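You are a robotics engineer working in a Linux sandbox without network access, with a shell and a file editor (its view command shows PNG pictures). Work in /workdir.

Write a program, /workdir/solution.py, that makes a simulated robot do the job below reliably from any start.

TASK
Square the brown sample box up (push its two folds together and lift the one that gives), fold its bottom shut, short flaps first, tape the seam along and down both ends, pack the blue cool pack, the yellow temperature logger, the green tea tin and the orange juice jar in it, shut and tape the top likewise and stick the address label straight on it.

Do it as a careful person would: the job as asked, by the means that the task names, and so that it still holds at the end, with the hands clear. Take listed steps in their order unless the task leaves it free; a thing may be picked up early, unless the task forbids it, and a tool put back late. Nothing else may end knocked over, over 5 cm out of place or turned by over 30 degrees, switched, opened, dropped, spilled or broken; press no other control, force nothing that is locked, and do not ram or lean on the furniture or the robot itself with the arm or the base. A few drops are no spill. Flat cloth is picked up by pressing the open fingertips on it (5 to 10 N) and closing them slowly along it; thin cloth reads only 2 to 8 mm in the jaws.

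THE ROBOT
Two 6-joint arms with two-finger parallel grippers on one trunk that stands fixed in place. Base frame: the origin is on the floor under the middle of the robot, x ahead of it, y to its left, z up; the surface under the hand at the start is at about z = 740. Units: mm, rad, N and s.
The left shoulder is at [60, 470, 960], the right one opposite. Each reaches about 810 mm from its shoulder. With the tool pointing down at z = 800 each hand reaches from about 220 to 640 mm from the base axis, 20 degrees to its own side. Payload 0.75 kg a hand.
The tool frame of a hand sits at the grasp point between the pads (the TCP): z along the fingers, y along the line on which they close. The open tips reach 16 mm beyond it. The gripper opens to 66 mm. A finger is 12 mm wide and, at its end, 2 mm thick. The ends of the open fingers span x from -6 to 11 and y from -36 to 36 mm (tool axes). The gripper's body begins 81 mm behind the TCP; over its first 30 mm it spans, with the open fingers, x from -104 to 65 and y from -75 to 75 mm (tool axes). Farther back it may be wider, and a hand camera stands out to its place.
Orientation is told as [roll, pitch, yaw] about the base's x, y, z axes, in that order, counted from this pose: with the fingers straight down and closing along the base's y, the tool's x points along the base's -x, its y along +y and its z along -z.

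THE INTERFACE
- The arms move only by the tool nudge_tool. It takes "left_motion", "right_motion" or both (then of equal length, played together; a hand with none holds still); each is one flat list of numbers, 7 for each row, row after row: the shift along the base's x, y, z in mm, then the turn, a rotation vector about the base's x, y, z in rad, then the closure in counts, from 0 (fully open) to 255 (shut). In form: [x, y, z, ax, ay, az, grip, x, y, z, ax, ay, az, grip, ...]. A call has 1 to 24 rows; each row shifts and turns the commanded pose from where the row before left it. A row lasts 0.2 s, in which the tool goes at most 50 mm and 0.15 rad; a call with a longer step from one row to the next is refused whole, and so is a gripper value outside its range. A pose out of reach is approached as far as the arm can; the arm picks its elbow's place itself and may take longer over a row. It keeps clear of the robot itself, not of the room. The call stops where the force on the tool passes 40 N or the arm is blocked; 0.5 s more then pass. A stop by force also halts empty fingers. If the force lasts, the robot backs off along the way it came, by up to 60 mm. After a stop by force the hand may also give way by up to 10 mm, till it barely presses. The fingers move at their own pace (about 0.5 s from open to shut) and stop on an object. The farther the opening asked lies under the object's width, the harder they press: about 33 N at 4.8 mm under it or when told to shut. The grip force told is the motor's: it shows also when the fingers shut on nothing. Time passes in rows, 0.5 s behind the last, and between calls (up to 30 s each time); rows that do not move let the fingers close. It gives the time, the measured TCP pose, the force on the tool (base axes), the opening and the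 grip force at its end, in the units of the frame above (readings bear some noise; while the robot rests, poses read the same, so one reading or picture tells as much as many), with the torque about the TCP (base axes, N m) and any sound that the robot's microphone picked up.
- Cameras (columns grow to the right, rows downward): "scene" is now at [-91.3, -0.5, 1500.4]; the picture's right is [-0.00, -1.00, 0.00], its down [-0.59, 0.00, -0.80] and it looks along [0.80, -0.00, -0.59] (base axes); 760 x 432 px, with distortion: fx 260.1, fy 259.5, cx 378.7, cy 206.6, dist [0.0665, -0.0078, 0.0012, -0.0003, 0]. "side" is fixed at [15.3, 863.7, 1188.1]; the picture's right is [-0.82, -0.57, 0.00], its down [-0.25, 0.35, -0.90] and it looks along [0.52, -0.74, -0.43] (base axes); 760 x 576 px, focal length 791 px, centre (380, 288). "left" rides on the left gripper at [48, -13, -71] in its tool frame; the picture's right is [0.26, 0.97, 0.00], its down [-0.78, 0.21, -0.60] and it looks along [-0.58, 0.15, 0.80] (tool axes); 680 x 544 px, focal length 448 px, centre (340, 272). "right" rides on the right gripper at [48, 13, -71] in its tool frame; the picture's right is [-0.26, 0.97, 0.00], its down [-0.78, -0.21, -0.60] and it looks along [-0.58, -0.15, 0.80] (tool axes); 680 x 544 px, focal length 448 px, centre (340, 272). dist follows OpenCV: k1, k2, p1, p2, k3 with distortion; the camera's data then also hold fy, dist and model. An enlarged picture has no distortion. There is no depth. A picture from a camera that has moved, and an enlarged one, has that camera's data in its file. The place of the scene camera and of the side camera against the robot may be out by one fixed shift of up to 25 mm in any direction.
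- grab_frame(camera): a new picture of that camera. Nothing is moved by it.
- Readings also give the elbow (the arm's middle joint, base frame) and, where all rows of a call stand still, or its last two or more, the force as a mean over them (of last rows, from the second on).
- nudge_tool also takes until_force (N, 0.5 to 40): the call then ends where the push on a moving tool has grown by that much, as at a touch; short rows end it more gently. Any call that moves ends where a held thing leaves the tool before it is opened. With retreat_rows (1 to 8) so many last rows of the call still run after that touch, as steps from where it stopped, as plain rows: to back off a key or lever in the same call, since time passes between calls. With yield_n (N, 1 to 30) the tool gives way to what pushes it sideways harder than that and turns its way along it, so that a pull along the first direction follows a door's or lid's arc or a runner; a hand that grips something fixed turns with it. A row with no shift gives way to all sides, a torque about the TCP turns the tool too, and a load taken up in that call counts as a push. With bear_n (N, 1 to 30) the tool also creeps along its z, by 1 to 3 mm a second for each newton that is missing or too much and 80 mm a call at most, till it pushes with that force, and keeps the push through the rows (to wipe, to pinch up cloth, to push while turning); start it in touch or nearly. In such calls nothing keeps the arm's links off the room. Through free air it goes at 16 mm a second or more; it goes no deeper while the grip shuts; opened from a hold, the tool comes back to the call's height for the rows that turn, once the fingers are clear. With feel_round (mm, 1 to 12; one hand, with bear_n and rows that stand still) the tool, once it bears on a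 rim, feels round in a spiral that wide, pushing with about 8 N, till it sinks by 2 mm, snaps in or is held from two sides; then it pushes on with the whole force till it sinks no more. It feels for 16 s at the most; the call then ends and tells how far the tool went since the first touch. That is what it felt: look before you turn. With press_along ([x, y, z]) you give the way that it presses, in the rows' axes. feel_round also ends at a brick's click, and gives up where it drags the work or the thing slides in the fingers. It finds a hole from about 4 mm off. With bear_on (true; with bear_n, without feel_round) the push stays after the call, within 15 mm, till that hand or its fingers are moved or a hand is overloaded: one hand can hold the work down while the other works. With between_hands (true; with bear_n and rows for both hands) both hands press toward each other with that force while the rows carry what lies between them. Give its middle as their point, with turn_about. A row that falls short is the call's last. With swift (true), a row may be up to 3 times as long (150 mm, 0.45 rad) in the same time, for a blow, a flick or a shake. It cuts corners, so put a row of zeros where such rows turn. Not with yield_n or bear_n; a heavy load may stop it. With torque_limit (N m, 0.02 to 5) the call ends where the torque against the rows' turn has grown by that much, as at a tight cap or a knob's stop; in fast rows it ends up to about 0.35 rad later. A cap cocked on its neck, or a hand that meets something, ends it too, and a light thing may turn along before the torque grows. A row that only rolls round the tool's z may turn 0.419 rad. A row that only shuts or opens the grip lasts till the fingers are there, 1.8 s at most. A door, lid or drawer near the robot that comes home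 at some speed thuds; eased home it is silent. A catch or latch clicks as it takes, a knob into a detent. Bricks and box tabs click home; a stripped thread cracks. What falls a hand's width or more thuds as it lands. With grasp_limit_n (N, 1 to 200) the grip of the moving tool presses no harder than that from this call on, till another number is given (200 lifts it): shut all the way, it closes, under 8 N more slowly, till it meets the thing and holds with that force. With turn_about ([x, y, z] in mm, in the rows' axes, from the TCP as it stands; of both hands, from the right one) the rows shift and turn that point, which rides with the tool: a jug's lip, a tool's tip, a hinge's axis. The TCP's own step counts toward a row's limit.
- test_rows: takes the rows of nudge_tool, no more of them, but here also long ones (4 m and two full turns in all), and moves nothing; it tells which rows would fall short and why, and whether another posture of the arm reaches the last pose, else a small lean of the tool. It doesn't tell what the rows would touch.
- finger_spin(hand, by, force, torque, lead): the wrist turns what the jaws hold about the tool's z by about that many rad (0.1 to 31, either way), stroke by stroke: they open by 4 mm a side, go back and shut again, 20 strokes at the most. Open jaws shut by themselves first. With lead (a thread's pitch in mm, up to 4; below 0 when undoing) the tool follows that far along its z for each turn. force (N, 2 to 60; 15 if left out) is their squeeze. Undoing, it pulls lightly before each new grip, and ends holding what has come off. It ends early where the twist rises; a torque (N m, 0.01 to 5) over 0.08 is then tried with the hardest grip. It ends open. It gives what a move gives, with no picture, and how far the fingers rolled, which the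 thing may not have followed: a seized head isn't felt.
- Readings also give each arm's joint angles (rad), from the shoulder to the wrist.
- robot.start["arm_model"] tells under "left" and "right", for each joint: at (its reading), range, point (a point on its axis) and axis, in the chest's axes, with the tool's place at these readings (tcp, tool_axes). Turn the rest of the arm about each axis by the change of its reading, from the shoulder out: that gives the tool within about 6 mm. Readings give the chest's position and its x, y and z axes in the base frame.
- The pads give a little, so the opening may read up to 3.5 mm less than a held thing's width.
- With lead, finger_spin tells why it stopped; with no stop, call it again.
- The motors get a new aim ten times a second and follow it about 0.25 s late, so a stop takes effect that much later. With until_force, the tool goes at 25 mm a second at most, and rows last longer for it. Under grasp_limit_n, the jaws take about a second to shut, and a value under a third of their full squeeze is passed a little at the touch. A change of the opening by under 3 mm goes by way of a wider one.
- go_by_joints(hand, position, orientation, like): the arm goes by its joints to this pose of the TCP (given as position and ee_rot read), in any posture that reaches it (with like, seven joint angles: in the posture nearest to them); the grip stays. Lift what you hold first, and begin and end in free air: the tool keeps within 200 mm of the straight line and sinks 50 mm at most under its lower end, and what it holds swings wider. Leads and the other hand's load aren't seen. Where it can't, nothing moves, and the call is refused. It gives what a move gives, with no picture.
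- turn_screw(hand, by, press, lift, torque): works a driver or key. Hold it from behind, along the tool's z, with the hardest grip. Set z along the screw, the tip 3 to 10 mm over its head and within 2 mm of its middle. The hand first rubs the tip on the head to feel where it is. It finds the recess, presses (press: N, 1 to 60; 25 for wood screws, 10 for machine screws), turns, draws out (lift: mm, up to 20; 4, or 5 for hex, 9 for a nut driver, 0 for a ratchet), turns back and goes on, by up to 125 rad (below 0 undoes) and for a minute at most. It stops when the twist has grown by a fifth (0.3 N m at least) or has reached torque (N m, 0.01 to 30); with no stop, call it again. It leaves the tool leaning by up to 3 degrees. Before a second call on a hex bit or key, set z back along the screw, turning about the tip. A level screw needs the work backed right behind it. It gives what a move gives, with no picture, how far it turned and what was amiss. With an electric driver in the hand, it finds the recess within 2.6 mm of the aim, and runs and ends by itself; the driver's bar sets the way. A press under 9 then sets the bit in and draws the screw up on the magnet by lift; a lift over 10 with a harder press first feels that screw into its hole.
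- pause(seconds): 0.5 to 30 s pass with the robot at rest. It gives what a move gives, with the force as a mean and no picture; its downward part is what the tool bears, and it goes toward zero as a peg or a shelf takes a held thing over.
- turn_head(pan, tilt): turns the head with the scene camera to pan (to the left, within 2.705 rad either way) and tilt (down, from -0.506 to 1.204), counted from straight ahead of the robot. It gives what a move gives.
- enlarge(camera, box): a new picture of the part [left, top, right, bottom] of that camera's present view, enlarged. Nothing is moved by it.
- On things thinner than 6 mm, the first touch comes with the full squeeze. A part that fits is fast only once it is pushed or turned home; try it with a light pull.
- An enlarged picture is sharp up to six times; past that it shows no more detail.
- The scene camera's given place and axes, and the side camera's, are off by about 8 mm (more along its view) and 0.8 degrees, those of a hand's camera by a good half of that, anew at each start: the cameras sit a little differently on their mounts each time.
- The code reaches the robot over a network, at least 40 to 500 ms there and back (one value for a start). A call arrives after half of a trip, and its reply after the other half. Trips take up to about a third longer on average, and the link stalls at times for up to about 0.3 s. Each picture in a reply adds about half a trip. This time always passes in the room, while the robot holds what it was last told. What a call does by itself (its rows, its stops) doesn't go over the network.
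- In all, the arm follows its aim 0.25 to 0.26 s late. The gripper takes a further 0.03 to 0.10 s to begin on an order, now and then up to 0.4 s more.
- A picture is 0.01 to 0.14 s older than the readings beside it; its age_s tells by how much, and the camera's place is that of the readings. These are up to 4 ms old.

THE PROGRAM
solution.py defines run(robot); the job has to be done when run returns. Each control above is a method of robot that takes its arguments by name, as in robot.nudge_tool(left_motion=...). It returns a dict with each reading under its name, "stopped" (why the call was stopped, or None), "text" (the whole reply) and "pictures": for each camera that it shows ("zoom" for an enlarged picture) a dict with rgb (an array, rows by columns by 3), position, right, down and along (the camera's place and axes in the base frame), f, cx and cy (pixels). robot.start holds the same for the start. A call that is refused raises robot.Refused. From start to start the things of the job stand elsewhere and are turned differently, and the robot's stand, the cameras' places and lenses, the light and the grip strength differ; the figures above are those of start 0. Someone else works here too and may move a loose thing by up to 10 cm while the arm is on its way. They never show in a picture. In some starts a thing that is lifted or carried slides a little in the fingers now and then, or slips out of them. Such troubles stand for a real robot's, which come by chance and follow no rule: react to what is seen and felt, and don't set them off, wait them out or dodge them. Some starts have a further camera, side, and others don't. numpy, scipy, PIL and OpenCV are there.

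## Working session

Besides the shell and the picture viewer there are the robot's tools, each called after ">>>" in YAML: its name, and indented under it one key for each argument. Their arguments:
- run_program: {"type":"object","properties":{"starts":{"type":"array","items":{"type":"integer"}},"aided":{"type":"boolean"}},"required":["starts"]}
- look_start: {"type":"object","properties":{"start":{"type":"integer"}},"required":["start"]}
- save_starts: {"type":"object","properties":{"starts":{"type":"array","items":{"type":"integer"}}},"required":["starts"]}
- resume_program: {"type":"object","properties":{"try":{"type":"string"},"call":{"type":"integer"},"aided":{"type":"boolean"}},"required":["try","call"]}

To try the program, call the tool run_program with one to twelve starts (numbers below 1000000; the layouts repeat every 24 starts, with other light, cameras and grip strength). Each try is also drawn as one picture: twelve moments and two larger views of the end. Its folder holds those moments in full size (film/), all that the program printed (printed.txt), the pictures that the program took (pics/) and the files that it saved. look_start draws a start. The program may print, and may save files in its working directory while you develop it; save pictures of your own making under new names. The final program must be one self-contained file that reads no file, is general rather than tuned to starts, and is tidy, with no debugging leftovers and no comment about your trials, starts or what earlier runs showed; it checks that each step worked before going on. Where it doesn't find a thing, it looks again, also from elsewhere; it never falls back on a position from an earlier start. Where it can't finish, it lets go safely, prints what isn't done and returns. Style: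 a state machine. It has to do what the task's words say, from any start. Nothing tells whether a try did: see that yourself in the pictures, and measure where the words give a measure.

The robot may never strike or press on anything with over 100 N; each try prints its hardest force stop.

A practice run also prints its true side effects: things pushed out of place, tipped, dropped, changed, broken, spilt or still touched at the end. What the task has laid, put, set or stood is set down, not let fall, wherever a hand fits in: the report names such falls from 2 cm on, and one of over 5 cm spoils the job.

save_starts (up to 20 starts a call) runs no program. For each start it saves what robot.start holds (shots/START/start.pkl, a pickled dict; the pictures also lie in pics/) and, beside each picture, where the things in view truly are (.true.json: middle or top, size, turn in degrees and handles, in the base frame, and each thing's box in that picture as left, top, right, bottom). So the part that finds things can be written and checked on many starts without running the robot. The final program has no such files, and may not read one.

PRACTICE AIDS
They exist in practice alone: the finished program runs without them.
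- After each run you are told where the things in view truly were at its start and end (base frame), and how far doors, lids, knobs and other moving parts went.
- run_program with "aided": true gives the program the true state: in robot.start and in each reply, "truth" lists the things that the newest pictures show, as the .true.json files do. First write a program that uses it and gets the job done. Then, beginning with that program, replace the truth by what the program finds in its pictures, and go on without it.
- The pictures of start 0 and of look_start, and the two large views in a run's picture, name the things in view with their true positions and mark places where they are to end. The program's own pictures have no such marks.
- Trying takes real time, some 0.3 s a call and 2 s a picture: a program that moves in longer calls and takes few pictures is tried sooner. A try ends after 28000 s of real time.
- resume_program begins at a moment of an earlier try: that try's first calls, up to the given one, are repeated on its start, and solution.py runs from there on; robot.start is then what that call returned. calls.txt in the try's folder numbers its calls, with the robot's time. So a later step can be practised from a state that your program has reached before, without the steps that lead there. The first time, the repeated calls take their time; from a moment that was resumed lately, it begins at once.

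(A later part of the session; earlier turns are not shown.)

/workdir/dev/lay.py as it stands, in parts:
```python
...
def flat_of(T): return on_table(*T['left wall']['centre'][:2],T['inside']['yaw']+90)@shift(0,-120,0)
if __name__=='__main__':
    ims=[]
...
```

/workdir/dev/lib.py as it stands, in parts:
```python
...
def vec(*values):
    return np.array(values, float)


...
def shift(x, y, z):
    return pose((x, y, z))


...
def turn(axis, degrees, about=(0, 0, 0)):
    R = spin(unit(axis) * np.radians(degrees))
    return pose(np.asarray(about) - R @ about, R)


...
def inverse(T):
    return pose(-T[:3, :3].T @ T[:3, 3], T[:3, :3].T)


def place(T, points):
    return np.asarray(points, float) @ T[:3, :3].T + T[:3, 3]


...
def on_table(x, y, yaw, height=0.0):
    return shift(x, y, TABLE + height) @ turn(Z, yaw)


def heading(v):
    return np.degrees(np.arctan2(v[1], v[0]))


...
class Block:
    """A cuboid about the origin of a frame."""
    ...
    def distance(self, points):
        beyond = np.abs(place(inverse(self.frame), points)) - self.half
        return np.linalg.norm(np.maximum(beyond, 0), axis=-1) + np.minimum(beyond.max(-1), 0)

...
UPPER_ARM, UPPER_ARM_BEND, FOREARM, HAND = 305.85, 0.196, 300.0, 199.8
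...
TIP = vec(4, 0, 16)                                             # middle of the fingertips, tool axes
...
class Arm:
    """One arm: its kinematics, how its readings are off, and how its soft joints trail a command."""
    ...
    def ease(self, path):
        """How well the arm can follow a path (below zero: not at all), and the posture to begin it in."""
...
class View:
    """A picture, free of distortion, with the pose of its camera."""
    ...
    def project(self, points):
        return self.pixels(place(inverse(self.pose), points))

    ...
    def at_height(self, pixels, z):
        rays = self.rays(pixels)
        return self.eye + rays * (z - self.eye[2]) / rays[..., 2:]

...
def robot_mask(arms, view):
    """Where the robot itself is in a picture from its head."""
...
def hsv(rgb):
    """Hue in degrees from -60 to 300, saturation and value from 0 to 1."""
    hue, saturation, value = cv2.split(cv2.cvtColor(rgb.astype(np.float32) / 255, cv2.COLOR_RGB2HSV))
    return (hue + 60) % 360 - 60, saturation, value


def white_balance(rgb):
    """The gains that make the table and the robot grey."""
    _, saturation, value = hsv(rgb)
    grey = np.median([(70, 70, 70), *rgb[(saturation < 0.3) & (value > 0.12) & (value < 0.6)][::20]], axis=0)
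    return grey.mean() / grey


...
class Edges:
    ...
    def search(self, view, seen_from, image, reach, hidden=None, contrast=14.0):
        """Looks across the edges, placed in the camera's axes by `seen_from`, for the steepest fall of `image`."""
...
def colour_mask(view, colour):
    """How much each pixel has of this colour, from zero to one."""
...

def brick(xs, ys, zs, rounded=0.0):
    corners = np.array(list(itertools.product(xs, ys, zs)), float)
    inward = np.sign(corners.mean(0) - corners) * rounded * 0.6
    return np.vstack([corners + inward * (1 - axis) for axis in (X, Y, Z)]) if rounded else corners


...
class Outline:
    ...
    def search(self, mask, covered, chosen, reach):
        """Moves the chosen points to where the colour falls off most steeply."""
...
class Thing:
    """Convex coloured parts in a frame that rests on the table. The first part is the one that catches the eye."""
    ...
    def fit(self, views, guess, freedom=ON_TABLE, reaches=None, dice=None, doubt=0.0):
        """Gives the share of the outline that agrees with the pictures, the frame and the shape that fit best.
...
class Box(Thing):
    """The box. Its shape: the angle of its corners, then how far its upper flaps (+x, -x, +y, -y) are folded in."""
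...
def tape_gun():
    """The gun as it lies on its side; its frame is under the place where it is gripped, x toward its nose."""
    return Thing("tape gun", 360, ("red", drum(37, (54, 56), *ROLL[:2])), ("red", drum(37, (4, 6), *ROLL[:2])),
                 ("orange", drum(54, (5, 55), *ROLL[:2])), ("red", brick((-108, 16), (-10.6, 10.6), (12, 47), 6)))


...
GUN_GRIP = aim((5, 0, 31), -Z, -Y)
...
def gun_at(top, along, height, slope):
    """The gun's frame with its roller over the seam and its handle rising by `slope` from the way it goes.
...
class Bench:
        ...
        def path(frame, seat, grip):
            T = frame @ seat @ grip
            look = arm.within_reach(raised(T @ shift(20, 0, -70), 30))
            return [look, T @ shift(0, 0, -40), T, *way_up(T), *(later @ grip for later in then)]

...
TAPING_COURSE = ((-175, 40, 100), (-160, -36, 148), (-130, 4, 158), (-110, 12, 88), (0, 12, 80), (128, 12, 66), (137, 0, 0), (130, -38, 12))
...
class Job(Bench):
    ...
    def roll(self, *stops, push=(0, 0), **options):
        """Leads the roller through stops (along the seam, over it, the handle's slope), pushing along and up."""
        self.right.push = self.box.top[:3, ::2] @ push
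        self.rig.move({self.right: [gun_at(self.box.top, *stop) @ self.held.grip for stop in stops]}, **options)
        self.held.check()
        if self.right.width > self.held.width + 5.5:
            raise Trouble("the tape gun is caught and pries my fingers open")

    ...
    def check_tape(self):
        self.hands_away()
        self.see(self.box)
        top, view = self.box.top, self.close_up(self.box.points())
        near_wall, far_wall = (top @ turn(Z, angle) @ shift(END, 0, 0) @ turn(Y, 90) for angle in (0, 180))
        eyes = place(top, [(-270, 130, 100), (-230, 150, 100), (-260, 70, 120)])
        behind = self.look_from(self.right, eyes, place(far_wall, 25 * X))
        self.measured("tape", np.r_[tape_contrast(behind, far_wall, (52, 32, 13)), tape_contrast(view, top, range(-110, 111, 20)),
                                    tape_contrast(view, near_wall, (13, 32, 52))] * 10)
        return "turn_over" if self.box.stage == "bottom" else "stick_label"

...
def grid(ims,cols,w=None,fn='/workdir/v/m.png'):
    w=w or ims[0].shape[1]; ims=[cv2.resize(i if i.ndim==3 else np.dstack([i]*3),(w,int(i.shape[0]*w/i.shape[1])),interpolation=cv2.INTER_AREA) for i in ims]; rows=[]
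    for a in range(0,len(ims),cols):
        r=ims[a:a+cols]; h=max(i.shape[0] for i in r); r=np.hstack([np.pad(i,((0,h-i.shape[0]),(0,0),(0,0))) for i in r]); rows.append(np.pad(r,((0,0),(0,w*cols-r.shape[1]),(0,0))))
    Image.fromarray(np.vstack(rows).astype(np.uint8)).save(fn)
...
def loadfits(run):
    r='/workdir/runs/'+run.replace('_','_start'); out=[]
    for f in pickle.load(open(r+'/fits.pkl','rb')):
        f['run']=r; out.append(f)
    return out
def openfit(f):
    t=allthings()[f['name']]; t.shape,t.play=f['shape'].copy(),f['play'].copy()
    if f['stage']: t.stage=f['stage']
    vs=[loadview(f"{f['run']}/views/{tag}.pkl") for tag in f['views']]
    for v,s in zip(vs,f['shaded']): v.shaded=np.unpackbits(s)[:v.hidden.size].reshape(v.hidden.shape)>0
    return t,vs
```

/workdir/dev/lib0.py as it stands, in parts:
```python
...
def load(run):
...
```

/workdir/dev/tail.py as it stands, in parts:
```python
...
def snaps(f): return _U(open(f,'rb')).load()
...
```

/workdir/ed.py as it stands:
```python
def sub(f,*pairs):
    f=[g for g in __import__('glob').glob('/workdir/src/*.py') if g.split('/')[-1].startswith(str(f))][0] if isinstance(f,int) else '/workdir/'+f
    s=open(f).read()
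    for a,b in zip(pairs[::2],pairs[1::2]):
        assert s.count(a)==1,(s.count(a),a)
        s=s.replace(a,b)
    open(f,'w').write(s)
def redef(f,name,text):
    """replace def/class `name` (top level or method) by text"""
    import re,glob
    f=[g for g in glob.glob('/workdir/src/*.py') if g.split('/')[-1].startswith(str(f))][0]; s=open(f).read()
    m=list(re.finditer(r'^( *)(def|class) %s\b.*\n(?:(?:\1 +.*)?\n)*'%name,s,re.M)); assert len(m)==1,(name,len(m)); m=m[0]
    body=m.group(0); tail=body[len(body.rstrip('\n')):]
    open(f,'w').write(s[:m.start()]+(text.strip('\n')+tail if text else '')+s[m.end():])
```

```bash
cd /workdir && ./gp 054_7 421 430 | ./f; sed -n '/== tape/,/== take_gun/p' runs/054_start7/notes.txt | ./f; ./lg 054_7 424 431 | sed 's/.*|//' | ./f
```

```text
421 grip [-11 29] pitch -12 yaw -19 tilt 81 read [-322 257 -8] true [-290 243 -69] w 27.2 
422 grip [-11 29] pitch -12 yaw -19 tilt 81 read [-322 257 -8] true [-290 244 -70] w 27.2 
423 grip [-17 29] pitch -12 yaw 0 tilt 102 read [-176 -3 47] true [-174 -42 30] w 21.8 
425 grip [-18 29] pitch -12 yaw 0 tilt 90 read [-164 -2 -32] true [-140 -3 -49] w 21.6 
426 grip [-18 29] pitch -12 yaw 1 tilt 90 read [-163 -0 -36] true [-140 -0 -55] w 21.6 
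427 grip [-18 29] pitch -12 yaw 1 tilt 90 read [-163 0 -36] true [-140 -2 -55] w 21.6 
428 grip [-19 29] pitch -12 yaw 1 tilt 90 read [-163 -1 -36] true [-139 -1 -55] w 21.6 
429 grip [-16 29] pitch -11 yaw 5 tilt 91 read [-155 -1 -32] true [-140 -0 -64] w 22.9 rip
430 grip [-16 29] pitch -9 yaw 11 tilt 90 read [-145 -5 -27] true [-139 4 -73] w 24.1 
== tape top call 422 t 880 cpu 2
 424 held tape gun q 0.36 [-12.4 0.1 5.6 -0 12.1 0] w 21.8 true off [27.4 0 -1.2] [27.5 1.1 -2.4] tilt 102
 425 roll [-160 -36 148] -> [-163.7 -2.3 -32.3] w 21.6 q4 -1.04
 ! 429 ['heard: rip']
 429 roll [-135.7 -36 148] -> [-154.7 -1.2 -32.1] w 22.9 q4 -1.03
 430 press r 7N off [10.7 -0.6 9.4] F [16.2 -3.4 -3.7]
 ! 432 ['stopped in row 7 (right hand): the arm was blocked; the commanded pose is now the measured one']
 ! 434 ['stopped in row 5 (right hand): the arm was blocked; the commanded pose is now the measured one']
 ! 438 ['stopped in row 4 (right hand): the force on the tool passed its limit at 40 N (the readings are from after the stop); the commanded pose is n
== hold_shut top call 439 t 916 cpu 3
 ! 440 ['stopped in row 5 (right hand): the arm was blocked; the commanded pose is now the measured one']
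== hold_shut top call 447 t 934 cpu 3
 451 see box q 0.75 [373.6 -1.2] 57.7 [90 90 90 90 90] br[86.6 1.2 -0.5] ba[-86.8 1 -0.5] le[0.6 123.2 -0.5] btf=53 bw=91 fbf=90 ftf=53 ltf=88 lw=89 r
 454 press l 14N off [3.2 -2.5 -1.4] F [-4.8 4.9 27]
 M 454 held shut [3.17, -2.47, -1.39]
 455 see box q 0.97 [371.9 -0.3] 57.4 [90 90 90 90 90] br[86.8 -0.3 -0.5] ba[-86.7 -1.5 -0.5] le[0.1 121.2 -0.5] ri[0 -122.9 -0.5] btf=90 bw=91 fbf=90
== take_gun top call 456 t 952 cpu 3
 r tip [659 -154.6 872.4] off [3.7 1.4 7.1] r[-0.3 -1.2 0.5] F[-11.4 -1.8 -1.4] w22 q4 -1.04
 r tip [657.2 -156.8 867.8] off [1.9 -0.7 2.4] r[-0.1 -0.9 0.3] F[4.6 1.4 -1.9] w22 q4 -1.04
 r tip [657 -157.5 866.6] off [1.8 -1.5 1.3] r[-0 -0.6 0] F[6 0.2 -3.9] w22 q4 -1.04
 r tip [657.5 -157.1 865.9] off [2.2 -1.1 0.5] r[-0.2 -0.3 -0.2] F[6.7 -0.7 -5.1] w22 q4 -1.04
 r tip [647.9 -157.7 871.1] off [13.2 -14.5 5.7] r[0.3 -0.9 -2.1] F[16.5 -2.5 -5.2] w23 q4 -1.03
 r tip [643.4 -147.7 874.6] off [8.7 -4.6 9.2] r[0.8 -0.3 -1.3] F[16.2 -3.4 -3.7] w24 q4 -1.03
 r tip [638.7 -144.9 875.9] off [0.3 0.6 3] r[-0.6 -1.9 -0.1] F[-1 -4.4 1] w28 q4 -1.07
```

```bash
cd /workdir
./gp 054_7 417 420 | ./f; ./fv 054_7:424 051_2:147 051_0:412; cat fv | head -30
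```

```text
418 grip [4 74] pitch -2 yaw -0 tilt 0 read [-342 213 -41] true [-337 206 -89] w 49.4 
419 grip [3 31] pitch -2 yaw -0 tilt 0 read [-336 206 -82] true [-337 206 -88] w 49.4 
420 grip [4 31] pitch -1 yaw -1 tilt 2 read [-337 208 -82] true [-337 208 -86] w 23.1 
#!/usr/bin/env python3
# fv run_start:call ... : overlays of saved fits -> v/m.png
import sys; sys.path.insert(0,'/workdir/dev')
from lib import *
ims=[]
for a in sys.argv[1:]:
    run,ns=a.split(':')
    for n in ns.split(','):
        f=[f for f in loadfits(run) if f['n']==int(n)][-1]; t,vs=openfit(f)
        for v in vs: im=overlay(v,t,*f['r'][1:]); cv2.putText(im,f'{run}:{n}',(4,16),0,.55,(255,255,0),1); ims.append(im)
grid(ims,3,480)
```

View /workdir/v/m.png

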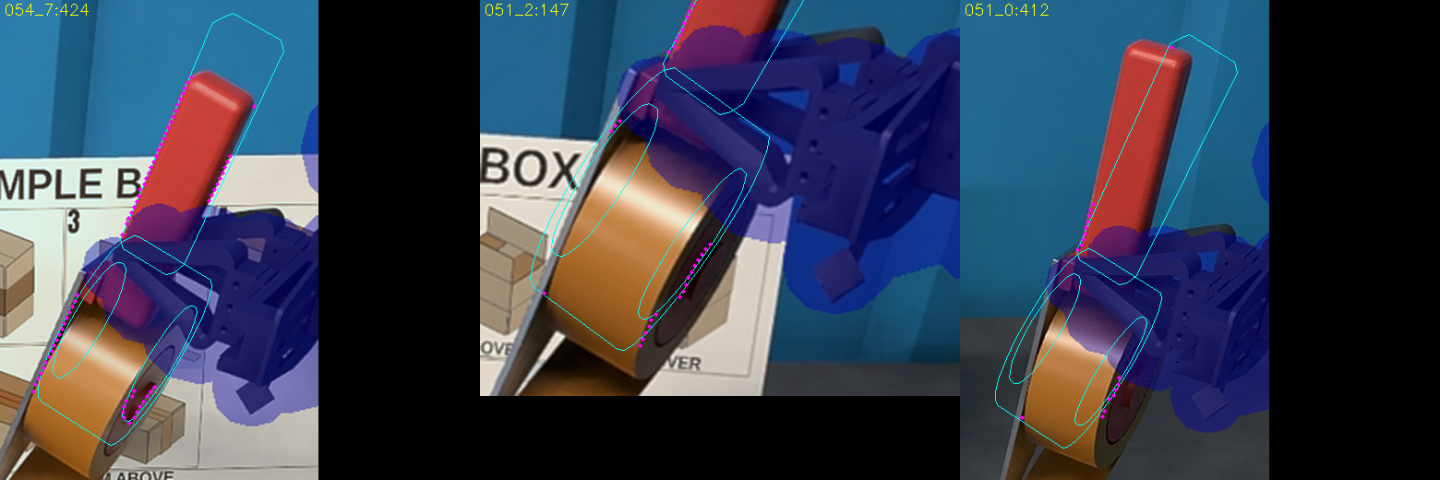

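```bash
cd /workdir && ./lg 054_7 431 441 | ./f 260; ls runs/054_start7/film runs/054_start7/pics | head -40 | tr '\n' ' '
```

```text
431 896 l tip [345.4 16.4 847.6] off [1.5 -1.8 -1.4] r[0.2 -0.5 -0.3] F[-5 7.1 32.5] w65 q4 -0.49 | r tip [638.7 -144.9 875.9] off [0.3 0.6 3] r[-0.6 -1.9 -0.1] F[-1 -4.4 1] w28 q4 -1.07
432 898 l tip [344.7 16.1 847.6] off [0.8 -2.1 -1.4] r[0.2 -0.4 -0.3] F[-2.6 2.3 4.2] w65 q4 -0.49 | r tip [647.3 -158.6 867.7] off [-0.2 0 0.2] r[-0 -0 -0] F[-0.4 -0.6 -1.7] w28 q4 -1.04
433 902 l tip [351.1 -2 1076.4] off [7.2 -20.1 47.2] r[-4.9 -3.2 -0.9] F[-0.7 1 -4.6] w66 q4 -0.96 | r tip [647.5 -158.8 867.6] off [0 -0.2 0.1] r[-0.1 0.1 -0.1] F[-1.8 -0.1 -1.2] w27 q4 -1.04
434 903 l tip [351.2 -1.4 1077.3] off [7.3 -19.6 48.1] r[-4.9 -3.2 -0.8] F[-0.9 3.3 -2.5] w66 q4 -0.96 | r tip [666.9 -168.6 891.6] off [0.1 -0.2 -0.2] r[0 0.1 -0.1] F[-5.4 -1.2 -3.5] w26 q4 -1.04
435 906 l tip [537.5 122.8 1255] off [9.3 -21.3 32.4] r[-0.6 -0.5 -4.7] F[5.9 -6.4 1.6] w66 q4 -0.17 | r tip [667.3 -168.4 891.8] off [0.6 -0 -0.1] r[-0.1 0 -0] F[-7.4 -2 -2.6] w26 q4 -1.04
437 913 l tip [296 491.7 1056.2] off [0 1.7 2.2] r[0.1 -0.6 -0.1] F[3.2 -0.3 1.2] w66 q4 1.62 | r tip [667.8 -168.1 892.3] off [1.1 0.3 0.4] r[-0.1 0 -0] F[-4.3 -0.7 -2] w26 q4 -1.04
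438 914 l tip [295.4 492.1 1056.4] off [-0.6 2.1 2.4] r[0.1 -0.5 -0.1] F[1.2 -0.2 1.1] w66 q4 1.62 | r tip [651 -171.3 856] off [0.1 0.2 0.4] r[-0 0 -0.1] F[-6 -2.5 -1.8] w22 q4 -1.01
439 916 l tip [295.3 492.2 1056.4] off [-0.7 2.2 2.4] r[0.1 -0.4 -0.1] F[-0.1 0.6 -0.3] w66 q4 1.62 | r tip [651 -170.7 856.9] off [0.1 0.8 1.3] r[0 -0.2 0.2] F[-7.3 -1.7 -1.7] w22 q4 -1.02
440 918 l tip [295.2 492.2 1056.4] off [-0.8 2.2 2.4] r[0.1 -0.4 -0.1] F[0 -0.2 -0.2] w66 q4 1.62 | r tip [704 -237.3 858] off [-0.2 -0.5 -0.5] r[0.1 0.1 -0.1] F[-2.9 -1.5 2.2] w23 q4 -0.72
441 922 l tip [295.3 492.2 1056.5] off [-0.7 2.2 2.5] r[0.1 -0.4 -0.1] F[-1 0.1 -1.9] w66 q4 1.62 | r tip [705.7 -238.5 1002.4] off [1.5 -1.7 -26.1] r[-2 0.9 0.1] F[-0.5 -0.2 -9] w22 q4 -0.62
runs/054_start7/film: 00_855s.png 01_855s.png 02_902s.png 03_902s.png 04_902s.png 05_902s.png 06_950s.png 07_950s.png 08_950s.png 09_950s.png 10_997s.png 11_997s.png  runs/054_start7/pics: 467_zoom.json 467_zoom.png 471_right.json 471_right.png 478_zoom.json 478_zoom.png 506_zoom.json 506_zoom.png 511_zoom.json 511_zoom.png 513_zoom.json 513_zoom.png 514_zoom.json 514_zoom.png 517_zoom.json 517_zoom.png 519_left.json 519_left.png 521_left.json 521_left.png 523_left.json 523_left.png 525_left.json 525_left.png 528_right.json 
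```

View /workdir/runs/054_start7/film/03_902s.png

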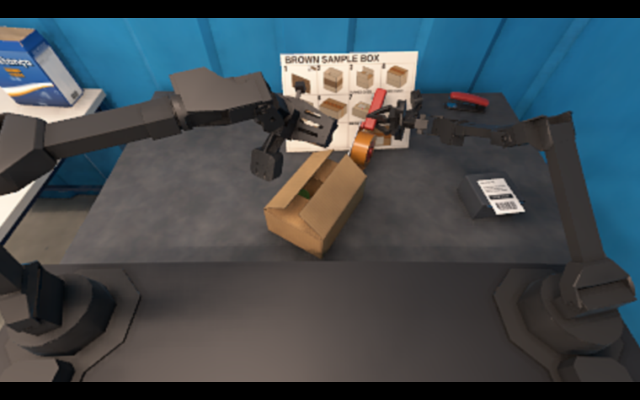

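```bash
cd /workdir
cat > dev/a53.py <<'E'
import sys; sys.path.insert(0,'/workdir/dev')
from lib import *
import json
from PIL import Image
def V(f):
    d=json.load(open(f+'.json')); print({k:(v if not isinstance(v,list) else np.round(v,2).tolist()) for k,v in d.items()} if f.endswith('2_zoom') else ''); return d,np.array(Image.open(f+'.png').convert('RGB'))
a,ia=V('runs/003_start0/pics/002_zoom'); print(ia.shape)
E
python3 dev/a53.py | cut -c1-400; sed -n '/^class View/,/^def hsv/p' src/30_vision.py | head -60; grep -n "def table_view" -A4 src/*.py
```

```text
{'position': [-91.3, -0.5, 1500.4], 'right': [-0.0, -1.0, 0.0], 'down': [-0.59, 0.0, -0.8], 'along': [0.8, -0.0, -0.59], 'f': 1255.8, 'cx': 587.9, 'cy': 248.9, 'age_s': 0.026}
(434, 760, 3)
class View:
    """A picture, free of distortion, with the pose of its camera."""

    def __init__(self, picture, gains=(1, 1, 1)):
        self.pose = camera_pose(picture)
        self.focal = vec(picture["f"], picture.get("fy", picture["f"]))
        self.centre = vec(picture["cx"], picture["cy"]) - 0.5
        self.rgb = np.uint8(np.clip(picture["rgb"] * vec(*gains) + 0.5, 0, 255))
        if picture.get("dist") is not None:
            lens = np.array([[self.focal[0], 0, self.centre[0]], [0, self.focal[1], self.centre[1]], [0, 0, 1]])
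            self.rgb = cv2.undistort(self.rgb, lens, np.array(picture["dist"], float))
        self.joints = self.told = None
        self.masks = {}
        self.hidden = self.shaded = np.zeros(self.rgb.shape[:2], bool)      # by the robot, by other things

    @property
    def eye(self):
        return self.pose[:3, 3]

    def pixels(self, seen):
        """Pixels of points given in the camera's axes."""
        return seen[..., :2] / np.maximum(seen[..., 2:], 1.0) * self.focal + self.centre

    def project(self, points):
        return self.pixels(place(inverse(self.pose), points))

    def rays(self, pixels):
        flat = (np.asarray(pixels, float) - self.centre) / self.focal
        return np.concatenate([flat, np.ones_like(flat[..., :1])], -1) @ self.pose[:3, :3].T

    def at_height(self, pixels, z):
        rays = self.rays(pixels)
        return self.eye + rays * (z - self.eye[2]) / rays[..., 2:]

    def plan(self, frame, half_x, half_y, cell, image=None):
        """The x-y plane of `frame` redrawn to scale: rows run along its x, columns along its y."""
        xs, ys = np.meshgrid(np.arange(-half_x, half_x + cell / 2, cell), np.arange(-half_y, half_y + cell / 2, cell),
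                             indexing="ij")
        pixels = self.project(place(frame, np.dstack([xs, ys, 0 * xs]))).astype(np.float32)
        return cv2.remap(self.rgb if image is None else image, pixels[..., 0], pixels[..., 1], cv2.INTER_LINEAR)


def sample(image, pixels, outside=0.0):
    return ndimage.map_coordinates(image, [pixels[..., 1], pixels[..., 0]], order=1, cval=outside, output=float)


def paint(image, pixels, value):
    """Fills the convex hull of these pixels; gives the numbers of its corners."""
    order = cv2.convexHull(np.float32(pixels), returnPoints=False)[:, 0]
    cv2.fillConvexPoly(image, np.int32(np.clip(pixels[order], -9000, 9000).round()), value)
    return order


def finger_mask(arm, view, margin):
    """Where the fingers are in a picture of their own hand's camera."""
    mask = np.zeros(view.rgb.shape[:2], np.uint8)
    for corners in arm.fingers():
        paint(mask, view.pixels(place(inverse(arm.mount), corners)), 1)
    return cv2.dilate(mask, np.ones((2 * margin + 1,) * 2, np.uint8))

src/40_calibrate.py:30:def table_view(rig):
src/40_calibrate.py-31-    return rig.head_view([(x, y, TABLE) for x in (230, 800) for y in (-680, 680)])
src/40_calibrate.py-32-
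src/40_calibrate.py-33-
src/40_calibrate.py-34-def spot_flat_box(view):
```

```bash
cd /workdir && cat > dev/a53.py <<'E'
import sys; sys.path.insert(0,'/workdir/dev')
from lib import *
import json,pickle
from PIL import Image
f='runs/003_start0/pics/002_zoom'; d=json.load(open(f+'.json')); d['rgb']=np.array(Image.open(f+'.png').convert('RGB')); v=View(d)
B=v.at_height(vec(138,396,619,387).reshape(2,2),743); w=np.linalg.norm(B[0]-B[1]); print(B,w)
for z in range(900,1100,4):
    T=v.at_height(vec(118,51,613,42).reshape(2,2),z)
    if abs(np.linalg.norm(T[0]-T[1])-w)<1.5: print(T, np.linalg.norm(T[0]-B[0]))
E
python3 dev/a53.py
```

```text
[[716.9 389.5 743. ]
 [726.8 -31.6 743. ]] 421.3104891346481
[[ 869.1  395.  1000. ]
 [ 884.   -26.4 1000. ]] 298.7364002047504
```

```bash
cd /workdir && cat > dev/a54.py <<'E'
import sys; sys.path.insert(0,'/workdir/dev')
from lib import *
import pickle,json,glob
card=Thing('card',360,('white',place(turn(Y,30),brick((0,2),(-210,210),(2,299))))); ims=[];o=[]
for s in range(24):
    st=pickle.load(open(f'/workdir/shots/{s}/start.pkl','rb')); p=st['pictures']['scene']; v=View(p,white_balance(p['rgb']))
    v.hidden=robot_mask([Arm(x,st) for x in('left','right')],v)>0
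    h,sa,va=hsv(v.rgb); v.masks['white']=cv2.morphologyEx(np.uint8((sa<0.33)&(va>0.55*np.percentile(va,99.5))),cv2.MORPH_CLOSE,np.ones((3,3)))>0
    fits=[card.fit([v],on_table(x,y,0),(80,80,0,0,0,2),(70,40,20,12),doubt=.3) for x in(660,760) for y in(-100,0,100,200)]
    q,F,_=max(fits,key=lambda f:f[0]); T=json.load(open(glob.glob(f'/workdir/shots/{s}/pics/*scene*.true.json')[0])); T=T if isinstance(T,list) else T['things']
    o.append('%d: %.1f %d %d box %s'%(s,q,*F[:2,3],[int(x) for x in T[0]['centre'][:2]]))
print(' | '.join(o))
E
python3 dev/a54.py
```

```text
0: 0.5 718 181 box [489, 138] | 1: 0.9 648 -6 box [295, 137] | 2: 0.4 740 -44 box [485, 24] | 3: 0.7 698 79 box [415, 170] | 4: 0.3 644 -18 box [485, 94] | 5: 0.6 716 98 box [456, 127] | 6: 0.7 810 -89 box [459, 48] | 7: 0.3 652 -99 box [414, 61] | 8: 0.2 732 -74 box [490, 112] | 9: 0.6 605 7 box [380, 17] | 10: 0.3 747 -34 box [400, 33] | 11: 0.9 786 74 box [515, 170] | 12: 0.5 585 69 box [407, 57] | 13: 0.7 739 29 box [404, 99] | 14: 0.7 671 210 box [350, 217] | 15: 0.7 780 8 box [433, 133] | 16: 0.5 734 -58 box [395, 181] | 17: 0.5 671 -30 box [451, 75] | 18: 0.8 695 -58 box [463, 279] | 19: 0.8 620 145 box [486, 202] | 20: 0.7 685 -67 box [415, 20] | 21: 0.2 693 -9 box [470, 47] | 22: 0.8 712 -24 box [351, 118] | 23: 0.4 650 -63 box [385, 104]
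```

```bash
cd /workdir && python3 - <<'P'
from ed import *
sub(50,'''def brick(xs''','''def spot_signs(view):
    """Blocks for the wide white signs that lean at the back of the table."""
    frame, cell = on_table(740, 0, 0), 4
    plan = view.plan(frame, 220, 560, cell, colour_mask(view, "white"))
    count, patches = cv2.connectedComponents(cv2.morphologyEx(np.uint8(plan > 0.5), cv2.MORPH_CLOSE, np.ones((5, 5))))
    signs = []
    for patch in range(1, count):
        points = np.argwhere(patches == patch) * cell - (220, 560) + frame[:2, 3]
        near = np.percentile(points[:, 0], 1)
        foot = points[points[:, 0] < near + 50, 1]
        if np.ptp(foot) > 250:
            signs.append(Block(on_table(near, (foot.min() + foot.max()) / 2, 0) @ turn(Y, 30) @ shift(50, 0, 150), (50, np.ptp(foot) / 2, 150)))
    return signs


def brick(xs''')
P
./b dev/job.py; cat > dev/a55.py <<'E'
import sys; sys.path.insert(0,'/workdir/dev')
from lib import *
import glob,re
done=set(); ims=[]
for r in sorted(glob.glob('/workdir/runs/*/fits.pkl'),reverse=True):
    m=re.search(r'(\d+)_start(\d+)',r)
    if m[2] in done: continue
    try: F=[f for f in loadfits(m[1]+'_'+m[2]) if f['state']=='survey' and f['name']=='address label']
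    except Exception as e: continue
    if not F: continue
    done.add(m[2]); t,vs=openfit(F[0]); v=vs[0]; S=spot_signs(v); im=v.rgb.copy()
    for b in S:
        fr=b.frame if hasattr(b,'frame') else inverse(b.back); h=b.half; P=place(fr,[(-50,y*h[1],z*150) for y,z in((-1,-1),(1,-1),(1,1),(-1,1))]); print(m[2],P[0,:2].round(),P[1,1].round(),end='; ')
        cv2.polylines(im,[np.int32(v.project(P))],True,(0,255,0),2)
    ims.append(im)
grid(ims,4,330)
E
python3 dev/a55.py; sed -n '/^class Block/,/^def /p' src/10_geometry.py | head -14
```

```text
7 [ 640. -328.] 108.0; 6 [ 788. -328.] 108.0; 5 [ 744. -132.] 304.0; 4 [ 664. -124.] 188.0; 2 [ 680. -256.] 176.0; 1 [ 652. -208.] 228.0; 0 [716. -20.] 416.0; 9 [ 644. -220.] 220.0; 3 [ 704. -140.] 300.0; 14 [660.  20.] 436.0; class Block:
    """A cuboid about the origin of a frame."""

    def __init__(self, frame, half):
        self.frame, self.half = frame, np.asarray(half, float)

    def distance(self, points):
        beyond = np.abs(place(inverse(self.frame), points)) - self.half
        return np.linalg.norm(np.maximum(beyond, 0), axis=-1) + np.minimum(beyond.max(-1), 0)

    def corners(self):
        return place(self.frame, self.half * list(itertools.product((-1, 1), repeat=3)))
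```

View /workdir/v/m.png

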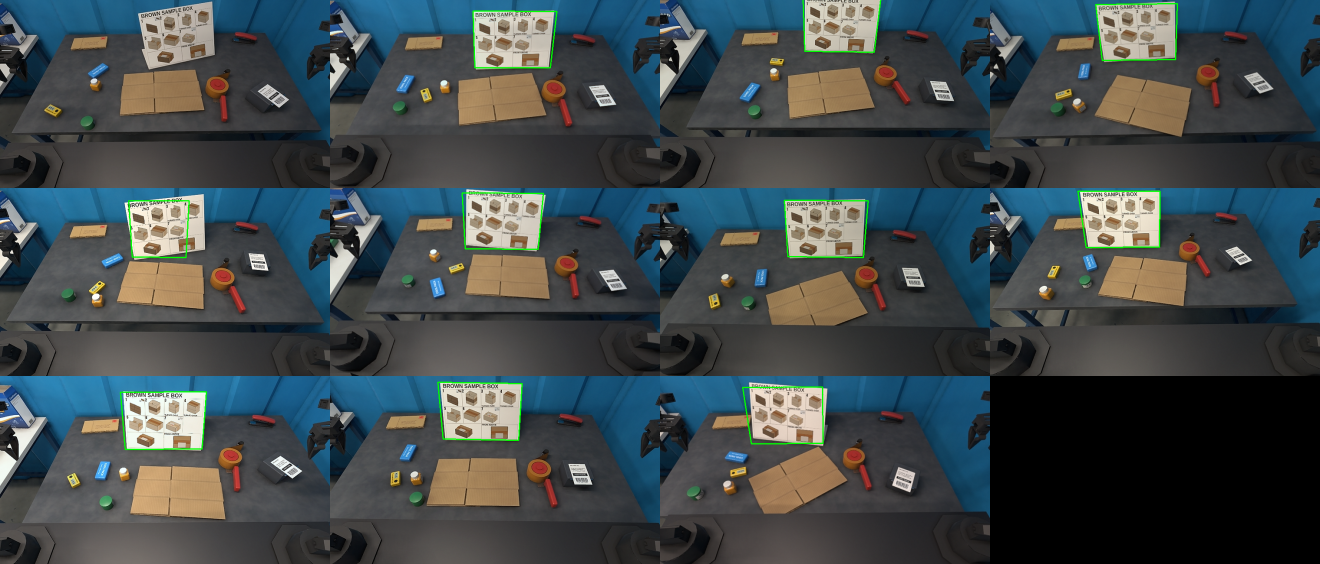

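```bash
cd /workdir && python3 - <<'P'
from ed import *
redef(50,'spot_signs','''
def spot_signs(view):
    """Blocks for the wide white signs that lean at the back of the table."""
    plan = view.plan(on_table(740, 0, 0), 220, 600, 4, colour_mask(view, "white"))
    patches = cv2.morphologyEx(np.uint8(plan.T > 0.5), cv2.MORPH_CLOSE, np.ones((5, 5)))
    signs = []
    for contour in cv2.findContours(patches, cv2.RETR_EXTERNAL, cv2.CHAIN_APPROX_SIMPLE)[0]:
        corners = cv2.approxPolyDP(cv2.convexHull(contour), 4, True)[:, 0] * 4 + (520, -600)
        for a, b in zip(corners, np.roll(corners, -1, axis=0)):
            if a[1] - b[1] > 250:
                foot = on_table(*(a + b) / 2, heading(a - b) - 90)
                signs.append(Block(foot @ turn(Y, 30) @ shift(50, 0, 150), (50, np.linalg.norm(a - b) / 2, 150)))
    return signs
''')
P
./b dev/job.py; sed -i 's/P\[1,1\].round()/P[1,:2].round()/' dev/a55.py; python3 dev/a55.py
cat > dev/a56.py <<'E'
import sys; sys.path.insert(0,'/workdir/dev')
from lib import *
import pickle,json,glob
card=Thing('card',360,('white',place(turn(Y,30),brick((0,2),(-210,210),(2,299))))); ims=[];o={}
for s in range(24):
    st=pickle.load(open(f'/workdir/shots/{s}/start.pkl','rb')); vs=[]
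    for c in('scene','side'):
        if c not in st['pictures']: continue
        p=st['pictures'][c]; v=View(p,white_balance(p['rgb']))
        v.hidden=robot_mask([Arm(x,st) for x in('left','right')],v)>0
        h,sa,va=hsv(v.rgb); v.masks['white']=cv2.morphologyEx(np.uint8((sa<0.33)&(va>0.55*np.percentile(va,99.5))),cv2.MORPH_CLOSE,np.ones((5,5)))>0; vs.append(v)
    fits=[card.fit(vs[:1],on_table(x,y,0),(80,80,0,0,0,12),(70,40,25,18,18),doubt=.1) for x in(660,760) for y in(-100,0,100,200)]
    q,F,_=max(fits,key=lambda f:f[0]); o[s]=F; print('%d: %.1f %d %d %d'%(s,q,*F[:2,3],heading(F[:,0])),end=' | ')
pickle.dump(o,open('/workdir/dev/cards.pkl','wb'))
E
echo; python3 dev/a56.py
```

```text
8 [ 792. -300.] [668. 100.]; 7 [ 648. -316.] [632. 100.]; 6 [ 780. -312.] [812. 108.]; 5 [ 768. -128.] [736. 292.]; 4 [ 740. -236.] [652. 176.]; 2 [ 668. -244.] [716. 172.]; 1 [ 672. -200.] [644. 216.]; 0 [724. -20.] [712. 400.]; 9 [ 636. -208.] [652. 212.]; 3 [ 704. -132.] [700. 284.]; 14 [644.  24.] [708. 436.]; 
0: 0.8 722 178 3 | 1: 0.9 648 -8 3 | 2: 0.7 728 -33 -7 | 3: 0.7 697 78 0 | 4: 0.9 667 -31 11 | 5: 0.8 721 95 4 | 6: 0.8 810 -87 -4 | 7: 0.4 650 -99 0 | 8: 0.9 704 -110 18 | 9: 0.8 605 8 -1 | 10: 0.7 732 -23 -8 | 11: 1.0 786 74 0 | 12: 0.9 591 64 7 | 13: 0.8 739 30 0 | 14: 0.9 670 216 -7 | 15: 0.9 778 10 -2 | 16: 0.9 734 -66 6 | 17: 0.8 672 -32 3 | 18: 0.9 695 -57 -2 | 19: 1.0 618 150 -6 | 20: 0.9 685 -67 0 | 21: 0.8 724 -23 13 | 22: 0.9 712 -23 -2 | 23: 0.7 642 -58 -4 | 
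```

```bash
cd /workdir && cat > dev/a57.py <<'E'
import sys; sys.path.insert(0,'/workdir/dev')
from lib import *
import pickle
a=Arm('right',pickle.load(open('/workdir/shots/3/start.pkl','rb')))
C={7:((648,-316),(632,100)),9:((636,-208),(652,212)),2:((668,-244),(716,172)),23:((627,-268),(657,150)),20:((685,-277),(685,143)),1:((672,-200),(644,216))}
def blk(b,a): a,b=vec(*a),vec(*b); return Block(on_table(*(a+b)/2,heading(a-b)-90)@turn(Y,30)@shift(50,0,150),(50,np.linalg.norm(a-b)/2,150))
b=Box(); b.shape=vec(90,90,90,90,90); b.stage='top'; g=np.vstack(tape_gun().solids[2:]+[np.linspace((-100,0,12),(0,0,12),6)])
for at in((356,-10),(356,-40)):
  for yaw in(58,52,46,40,34):
    b.frame=on_table(*at,yaw); o=[]
    for co in(((-155,-36,148),(-136,4,156)),((-155,-40,135),(-136,4,146))):
        P=np.vstack([place(gun_at(b.top,*c),g) for c in co]); o.append([int(blk(*v).distance(P).min()) for v in C.values()])
    P=[gun_at(b.top,*c)@GUN_GRIP@turn(Y,5) for c in TAPING_COURSE]
    print(at,yaw,o,'ease %.2f'%a.ease(P)[0],int(max(np.linalg.norm(place(T,-HAND*Z)-a.shoulder) for T in P)))
E
python3 dev/a57.py
```

```text
(356, -10) 58 [[22, 18, 45, 10, 58, 45], [35, 32, 66, 29, 72, 59]] ease 0.19 500
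(356, -10) 52 [[37, 32, 64, 29, 74, 61], [51, 45, 78, 42, 87, 75]] ease 0.20 529
(356, -10) 46 [[55, 48, 79, 44, 91, 80], [68, 62, 92, 57, 104, 93]] ease 0.09 566
(356, -10) 40 [[75, 72, 97, 62, 112, 106], [88, 83, 109, 75, 123, 116]] ease -0.13 601
(356, -10) 34 [[99, 100, 121, 82, 135, 136], [110, 108, 130, 94, 145, 143]] ease -0.24 636
(356, -40) 58 [[23, 17, 42, 9, 58, 47], [36, 31, 63, 27, 72, 60]] ease 0.20 494
(356, -40) 52 [[38, 32, 61, 27, 74, 64], [52, 45, 75, 40, 87, 77]] ease 0.23 499
(356, -40) 46 [[56, 56, 76, 42, 91, 89], [69, 67, 90, 56, 104, 100]] ease 0.17 536
(356, -40) 40 [[76, 85, 99, 60, 112, 118], [89, 93, 109, 73, 123, 126]] ease 0.07 572
(356, -40) 34 [[100, 114, 127, 83, 136, 149], [111, 120, 135, 95, 146, 154]] ease -0.24 606
```

```bash
cd /workdir
cat > dev/a58.py <<'E'
import sys,pickle,glob; sys.path.insert(0,'/workdir/dev')
import lib
from lib import *
class U(pickle.Unpickler):
    def persistent_load(s,n): return getattr(lib,n)
for r in sorted(sum([glob.glob(f'/workdir/runs/{p}*') for p in sys.argv[1:]],[])):
    S=[d for d in U(open(r+'/snaps.pkl','rb')).load() if 'label' in d['state']['state'] and d['state']['held']]
    if not S: continue
    g=S[0]['state']['held'].grip; M=[l.split('label')[1].strip() for l in open(r+'/notes.txt') if ' M ' in l and 'label' in l]
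    print(r[-10:],'feeder yaw %.0f bearing %.0f'%(heading(S[0]['state']['label'].frame[:,0]),heading(g[:,2])),g[:3,3].round(),M[0] if M else '',M[-1] if M else '')
E
python3 dev/a58.py 050 051; for s in 4 6; do ./lb 051_$s | ./f; echo; done
```

```text
050_start4 feeder yaw -6 bearing 60 [-45. -34.  84.] [1.0, -1.05, -4.48, 0.0, -2.79] [1.0, -1.05, -4.48, 0.0, -2.79]
050_start8 feeder yaw 36 bearing 45 [-50. -36.  86.] [1.0, -6.78, -7.66, 0.0, 4.46] [1.0, -6.78, -7.66, 0.0, 4.46]
051_start0 feeder yaw 25 bearing 45 [-52. -35.  86.] [0.63, -10.55, -1.01, 0.0, -2.08] [1.0, -7.56, 0.21, 0.0, -1.42]
051_start1 feeder yaw -1 bearing 45 [-49. -35.  86.] [0.66, -5.54, -2.21, 0.0, -1.45] [1.0, -3.45, -2.99, 0.0, -1.33]
051_start4 feeder yaw -6 bearing 60 [-47. -34.  85.] [0.67, 0.92, -2.22, 0.0, -4.67] [1.0, -2.53, -2.16, 0.0, -4.39]
051_start5 feeder yaw 19 bearing 45 [-50. -34.  86.] [0.7, -4.63, 1.07, 0.0, -3.72] [1.0, -2.43, -0.1, 0.0, -4.02]
051_start6 feeder yaw -4 bearing 60 [-46. -34.  84.] [0.67, 3.2, 3.38, 0.0, -0.66] [1.0, -3.28, 3.17, 0.0, -0.31]
051_start7 feeder yaw 7 bearing 60 [-45. -34.  84.] [0.66, 2.72, 1.09, 0.0, -1.22] [1.0, -3.36, 1.14, 0.0, -0.39]
469 [381 -282 -30] yaw 23 tilt 0 
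476 [384 -282 -21] yaw 21 tilt 0 
477 [350 -311 71] yaw 31 tilt 47 | hand [348 -296 101] 23.3
479 [351 -313 72] yaw 31 tilt 47 | hand [349 -297 102] 23.3
480 [125 7 85] yaw 28 tilt 46 | hand [130 23 115] 18.5
482 [-7 -8 85] yaw 8 tilt 47 | hand [0 8 115] -0.3
484 [-7 -12 55] yaw 8 tilt 47 | hand [0 5 84] 0.2
485 [-7 -11 56] yaw 8 tilt 48 | hand [0 6 86] 0.1
486 [-7 -9 63] yaw 8 tilt 47 | hand [-1 7 93] -0.0
487 [-6 -10 62] yaw 8 tilt 47 | hand [1 6 91] -0.1
488 [3 0 11] yaw -3 tilt 0 | hand [-1 6 9] 0.4
490 [7 -5 11] yaw -0 tilt 0 | hand [2 2 9] 4.6
492 [8 -7 11] yaw 1 tilt 0 | hand [3 1 9] 6.0
496 [7 -8 7] yaw 1 tilt 0 | hand [4 -1 7] 6.5
497 [6 -9 1] yaw 1 tilt 0 
502 [5 -8 1] yaw 1 tilt 0 
503 [6 -9 0] yaw 1 tilt 0 
504 [5 -8 0] yaw 1 tilt 0 

453 [305 -430 -30] yaw 27 tilt 0 
459 [305 -430 -25] yaw 26 tilt 0 
460 [304 -438 -31] yaw 26 tilt 1 
461 [304 -438 -30] yaw 26 tilt 0 
470 [304 -438 -24] yaw 27 tilt 0 
471 [274 -466 69] yaw 40 tilt 48 | hand [275 -452 100] 26.2
473 [275 -467 70] yaw 40 tilt 48 | hand [276 -453 102] 26.2
474 [152 -12 77] yaw 32 tilt 47 | hand [157 1 108] 18.7
476 [-9 -5 77] yaw 13 tilt 48 | hand [0 6 107] -0.1
478 [-10 -5 59] yaw 14 tilt 47 | hand [-1 6 90] 0.1
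479 [3 6 12] yaw 1 tilt 0 | hand [1 8 10] 0.1
485 [2 5 9] yaw 1 tilt 0 | hand [2 7 9] -0.1
486 [0 4 1] yaw 1 tilt 0 
490 [0 3 1] yaw 1 tilt 0 
491 [0 4 1] yaw 1 tilt 0 
492 [0 3 0] yaw 1 tilt 0 
493 [0 4 0] yaw 1 tilt 0 
498 [0 3 0] yaw 1 tilt 0 
499 [0 4 0] yaw 1 tilt 0 
```

```bash
cd /workdir && cat > dev/a59.py <<'E'
import sys,pickle,glob; sys.path.insert(0,'/workdir/dev')
import lib
from lib import *
class U(pickle.Unpickler):
    def persistent_load(s,n): return getattr(lib,n)
def cases(runs='050_4 050_8 051_0 051_1 051_4 051_5 051_6 051_7'.split()):
    for run in runs:
        r='/workdir/runs/'+run.replace('_','_start')
        f=[f for f in loadfits(run) if f['state']=='stick_label' and f['name']=='box'][-1]; t,vs=openfit(f)
        d=[d for d in U(open(r+'/snaps.pkl','rb')).load() if d['n']<f['n']][-1]; a=Arm.__new__(Arm); a.__dict__.update(d['arms'][1])
        M=[eval(l.split('label')[1]) for l in open(r+'/notes.txt') if ' M ' in l and 'label' in l]
        yield run,vs[0],a,d['state'],M
if __name__=='__main__':
    ims=[]
    for run,v,a,S,M in cases():
        c=np.int32(v.project(place(a.now,TIP))); im=cv2.copyMakeBorder(v.rgb,200,200,200,200,0)[c[1]+110:c[1]+300,c[0]+40:c[0]+260].copy(); cv2.putText(im,'%s %.1f'%(run,M[-1][-1]),(2,12),0,.45,(255,255,0)); ims.append(im)
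    grid(ims,4,260)
E
python3 dev/a59.py; for s in 1 6 7; do n=$(grep -m1 "== stick_label" runs/051_start$s/notes.txt | awk '{print $5}'); ./lg 051_$s $((n+6)) $((n+20)) | sed -E 's/^([0-9]+).*\| r tip/\1/; s/ r\[.* w/ w/; s/q4.*//' | ./f | tr '\n' ';'; echo; done
```

```text
467 [399.3 -421.9 813.7] off [-1.1 1.5 -1.3] w44 ;468 [400.2 -422.1 816.7] off [-0.1 1.4 1.7] w6 ;469 [401.4 -421.3 813.9] off [1 2.1 -1.1] w44 ;470 [401.5 -424.3 987.4] off [1.1 -0.9 2.4] w44 ;471 [401.7 -424.3 988.3] off [1.3 -0.8 3.3] w44 ;472 [298.5 -488.7 1055.7] off [2.5 1.3 1.7] w44 ;473 [298.8 -489.1 1056.8] off [2.8 0.9 2.8] w44 ;475 [344.6 -450.1 881.8] off [-2 -0.6 -3.3] w44 ;477 [375.7 -445.8 837.4] off [-0.8 0.3 -0.5] w44 ;478 [400.4 -423 815.2] off [0.1 0.5 0.2] w44 ;479 [403.6 -422.4 823.6] off [3.3 1.2 8.6] w1 ;480 [371.6 -425.7 950.9] off [1.7 -0.6 4.6] w0 ;
459 [377.8 -581.6 817.2] off [-1.3 0.3 2.2] w6 ;460 [378.2 -579.7 820.3] off [-1 2.2 5.3] w43 ;461 [379.4 -583.3 985.5] off [0.3 -1.5 0.5] w43 ;462 [379.7 -583.5 986.3] off [0.6 -1.7 1.3] w43 ;463 [297.3 -489.1 1055.3] off [1.3 0.9 1.3] w43 ;464 [296.8 -489.3 1056.1] off [0.8 0.7 2.1] w43 ;466 [322.1 -624.5 884.4] off [-1.6 -0.4 -0.7] w43 ;468 [356.6 -614.5 837.4] off [0.7 0.7 -0.5] w43 ;469 [373 -588.1 814.5] off [-1.4 0 -0.5] w43 ;470 [374.2 -586.3 817.7] off [-0.3 1.8 2.7] w4 ;471 [343.5 -586.7 945.5] off [0.3 -1.2 0.3] w0 ;473 [343.9 -587.4 946.7] off [0.6 -1.9 1.5] w0 ;
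476 [346.2 -525.2 817] off [-0.2 0.4 2] w5 ;477 [345.4 -523.9 814.3] off [-1 1.7 -0.7] w44 ;478 [345.3 -527.9 985.2] off [-1.1 -2.3 0.2] w44 ;479 [345.7 -527.8 986.1] off [-0.7 -2.3 1.1] w44 ;480 [295.2 -491.9 1055.9] off [-0.8 -1.9 1.9] w44 ;481 [295.9 -491.3 1056.6] off [-0.1 -1.3 2.6] w44 ;483 [303.2 -571.4 884] off [-0.4 0.9 -1.1] w44 ;485 [332.9 -557.1 838.4] off [-0.5 -0.6 0.5] w44 ;486 [346.3 -525.6 814.7] off [0.2 0.7 -0.3] w44 ;487 [346.4 -524.2 817.3] off [0.3 2.1 2.3] w4 ;488 [314.8 -529.4 944.2] off [-1.2 0.2 -0.6] w0 ;490 [315.7 -530.6 945.4] off [-0.2 -1 0.6] w0 ;
```

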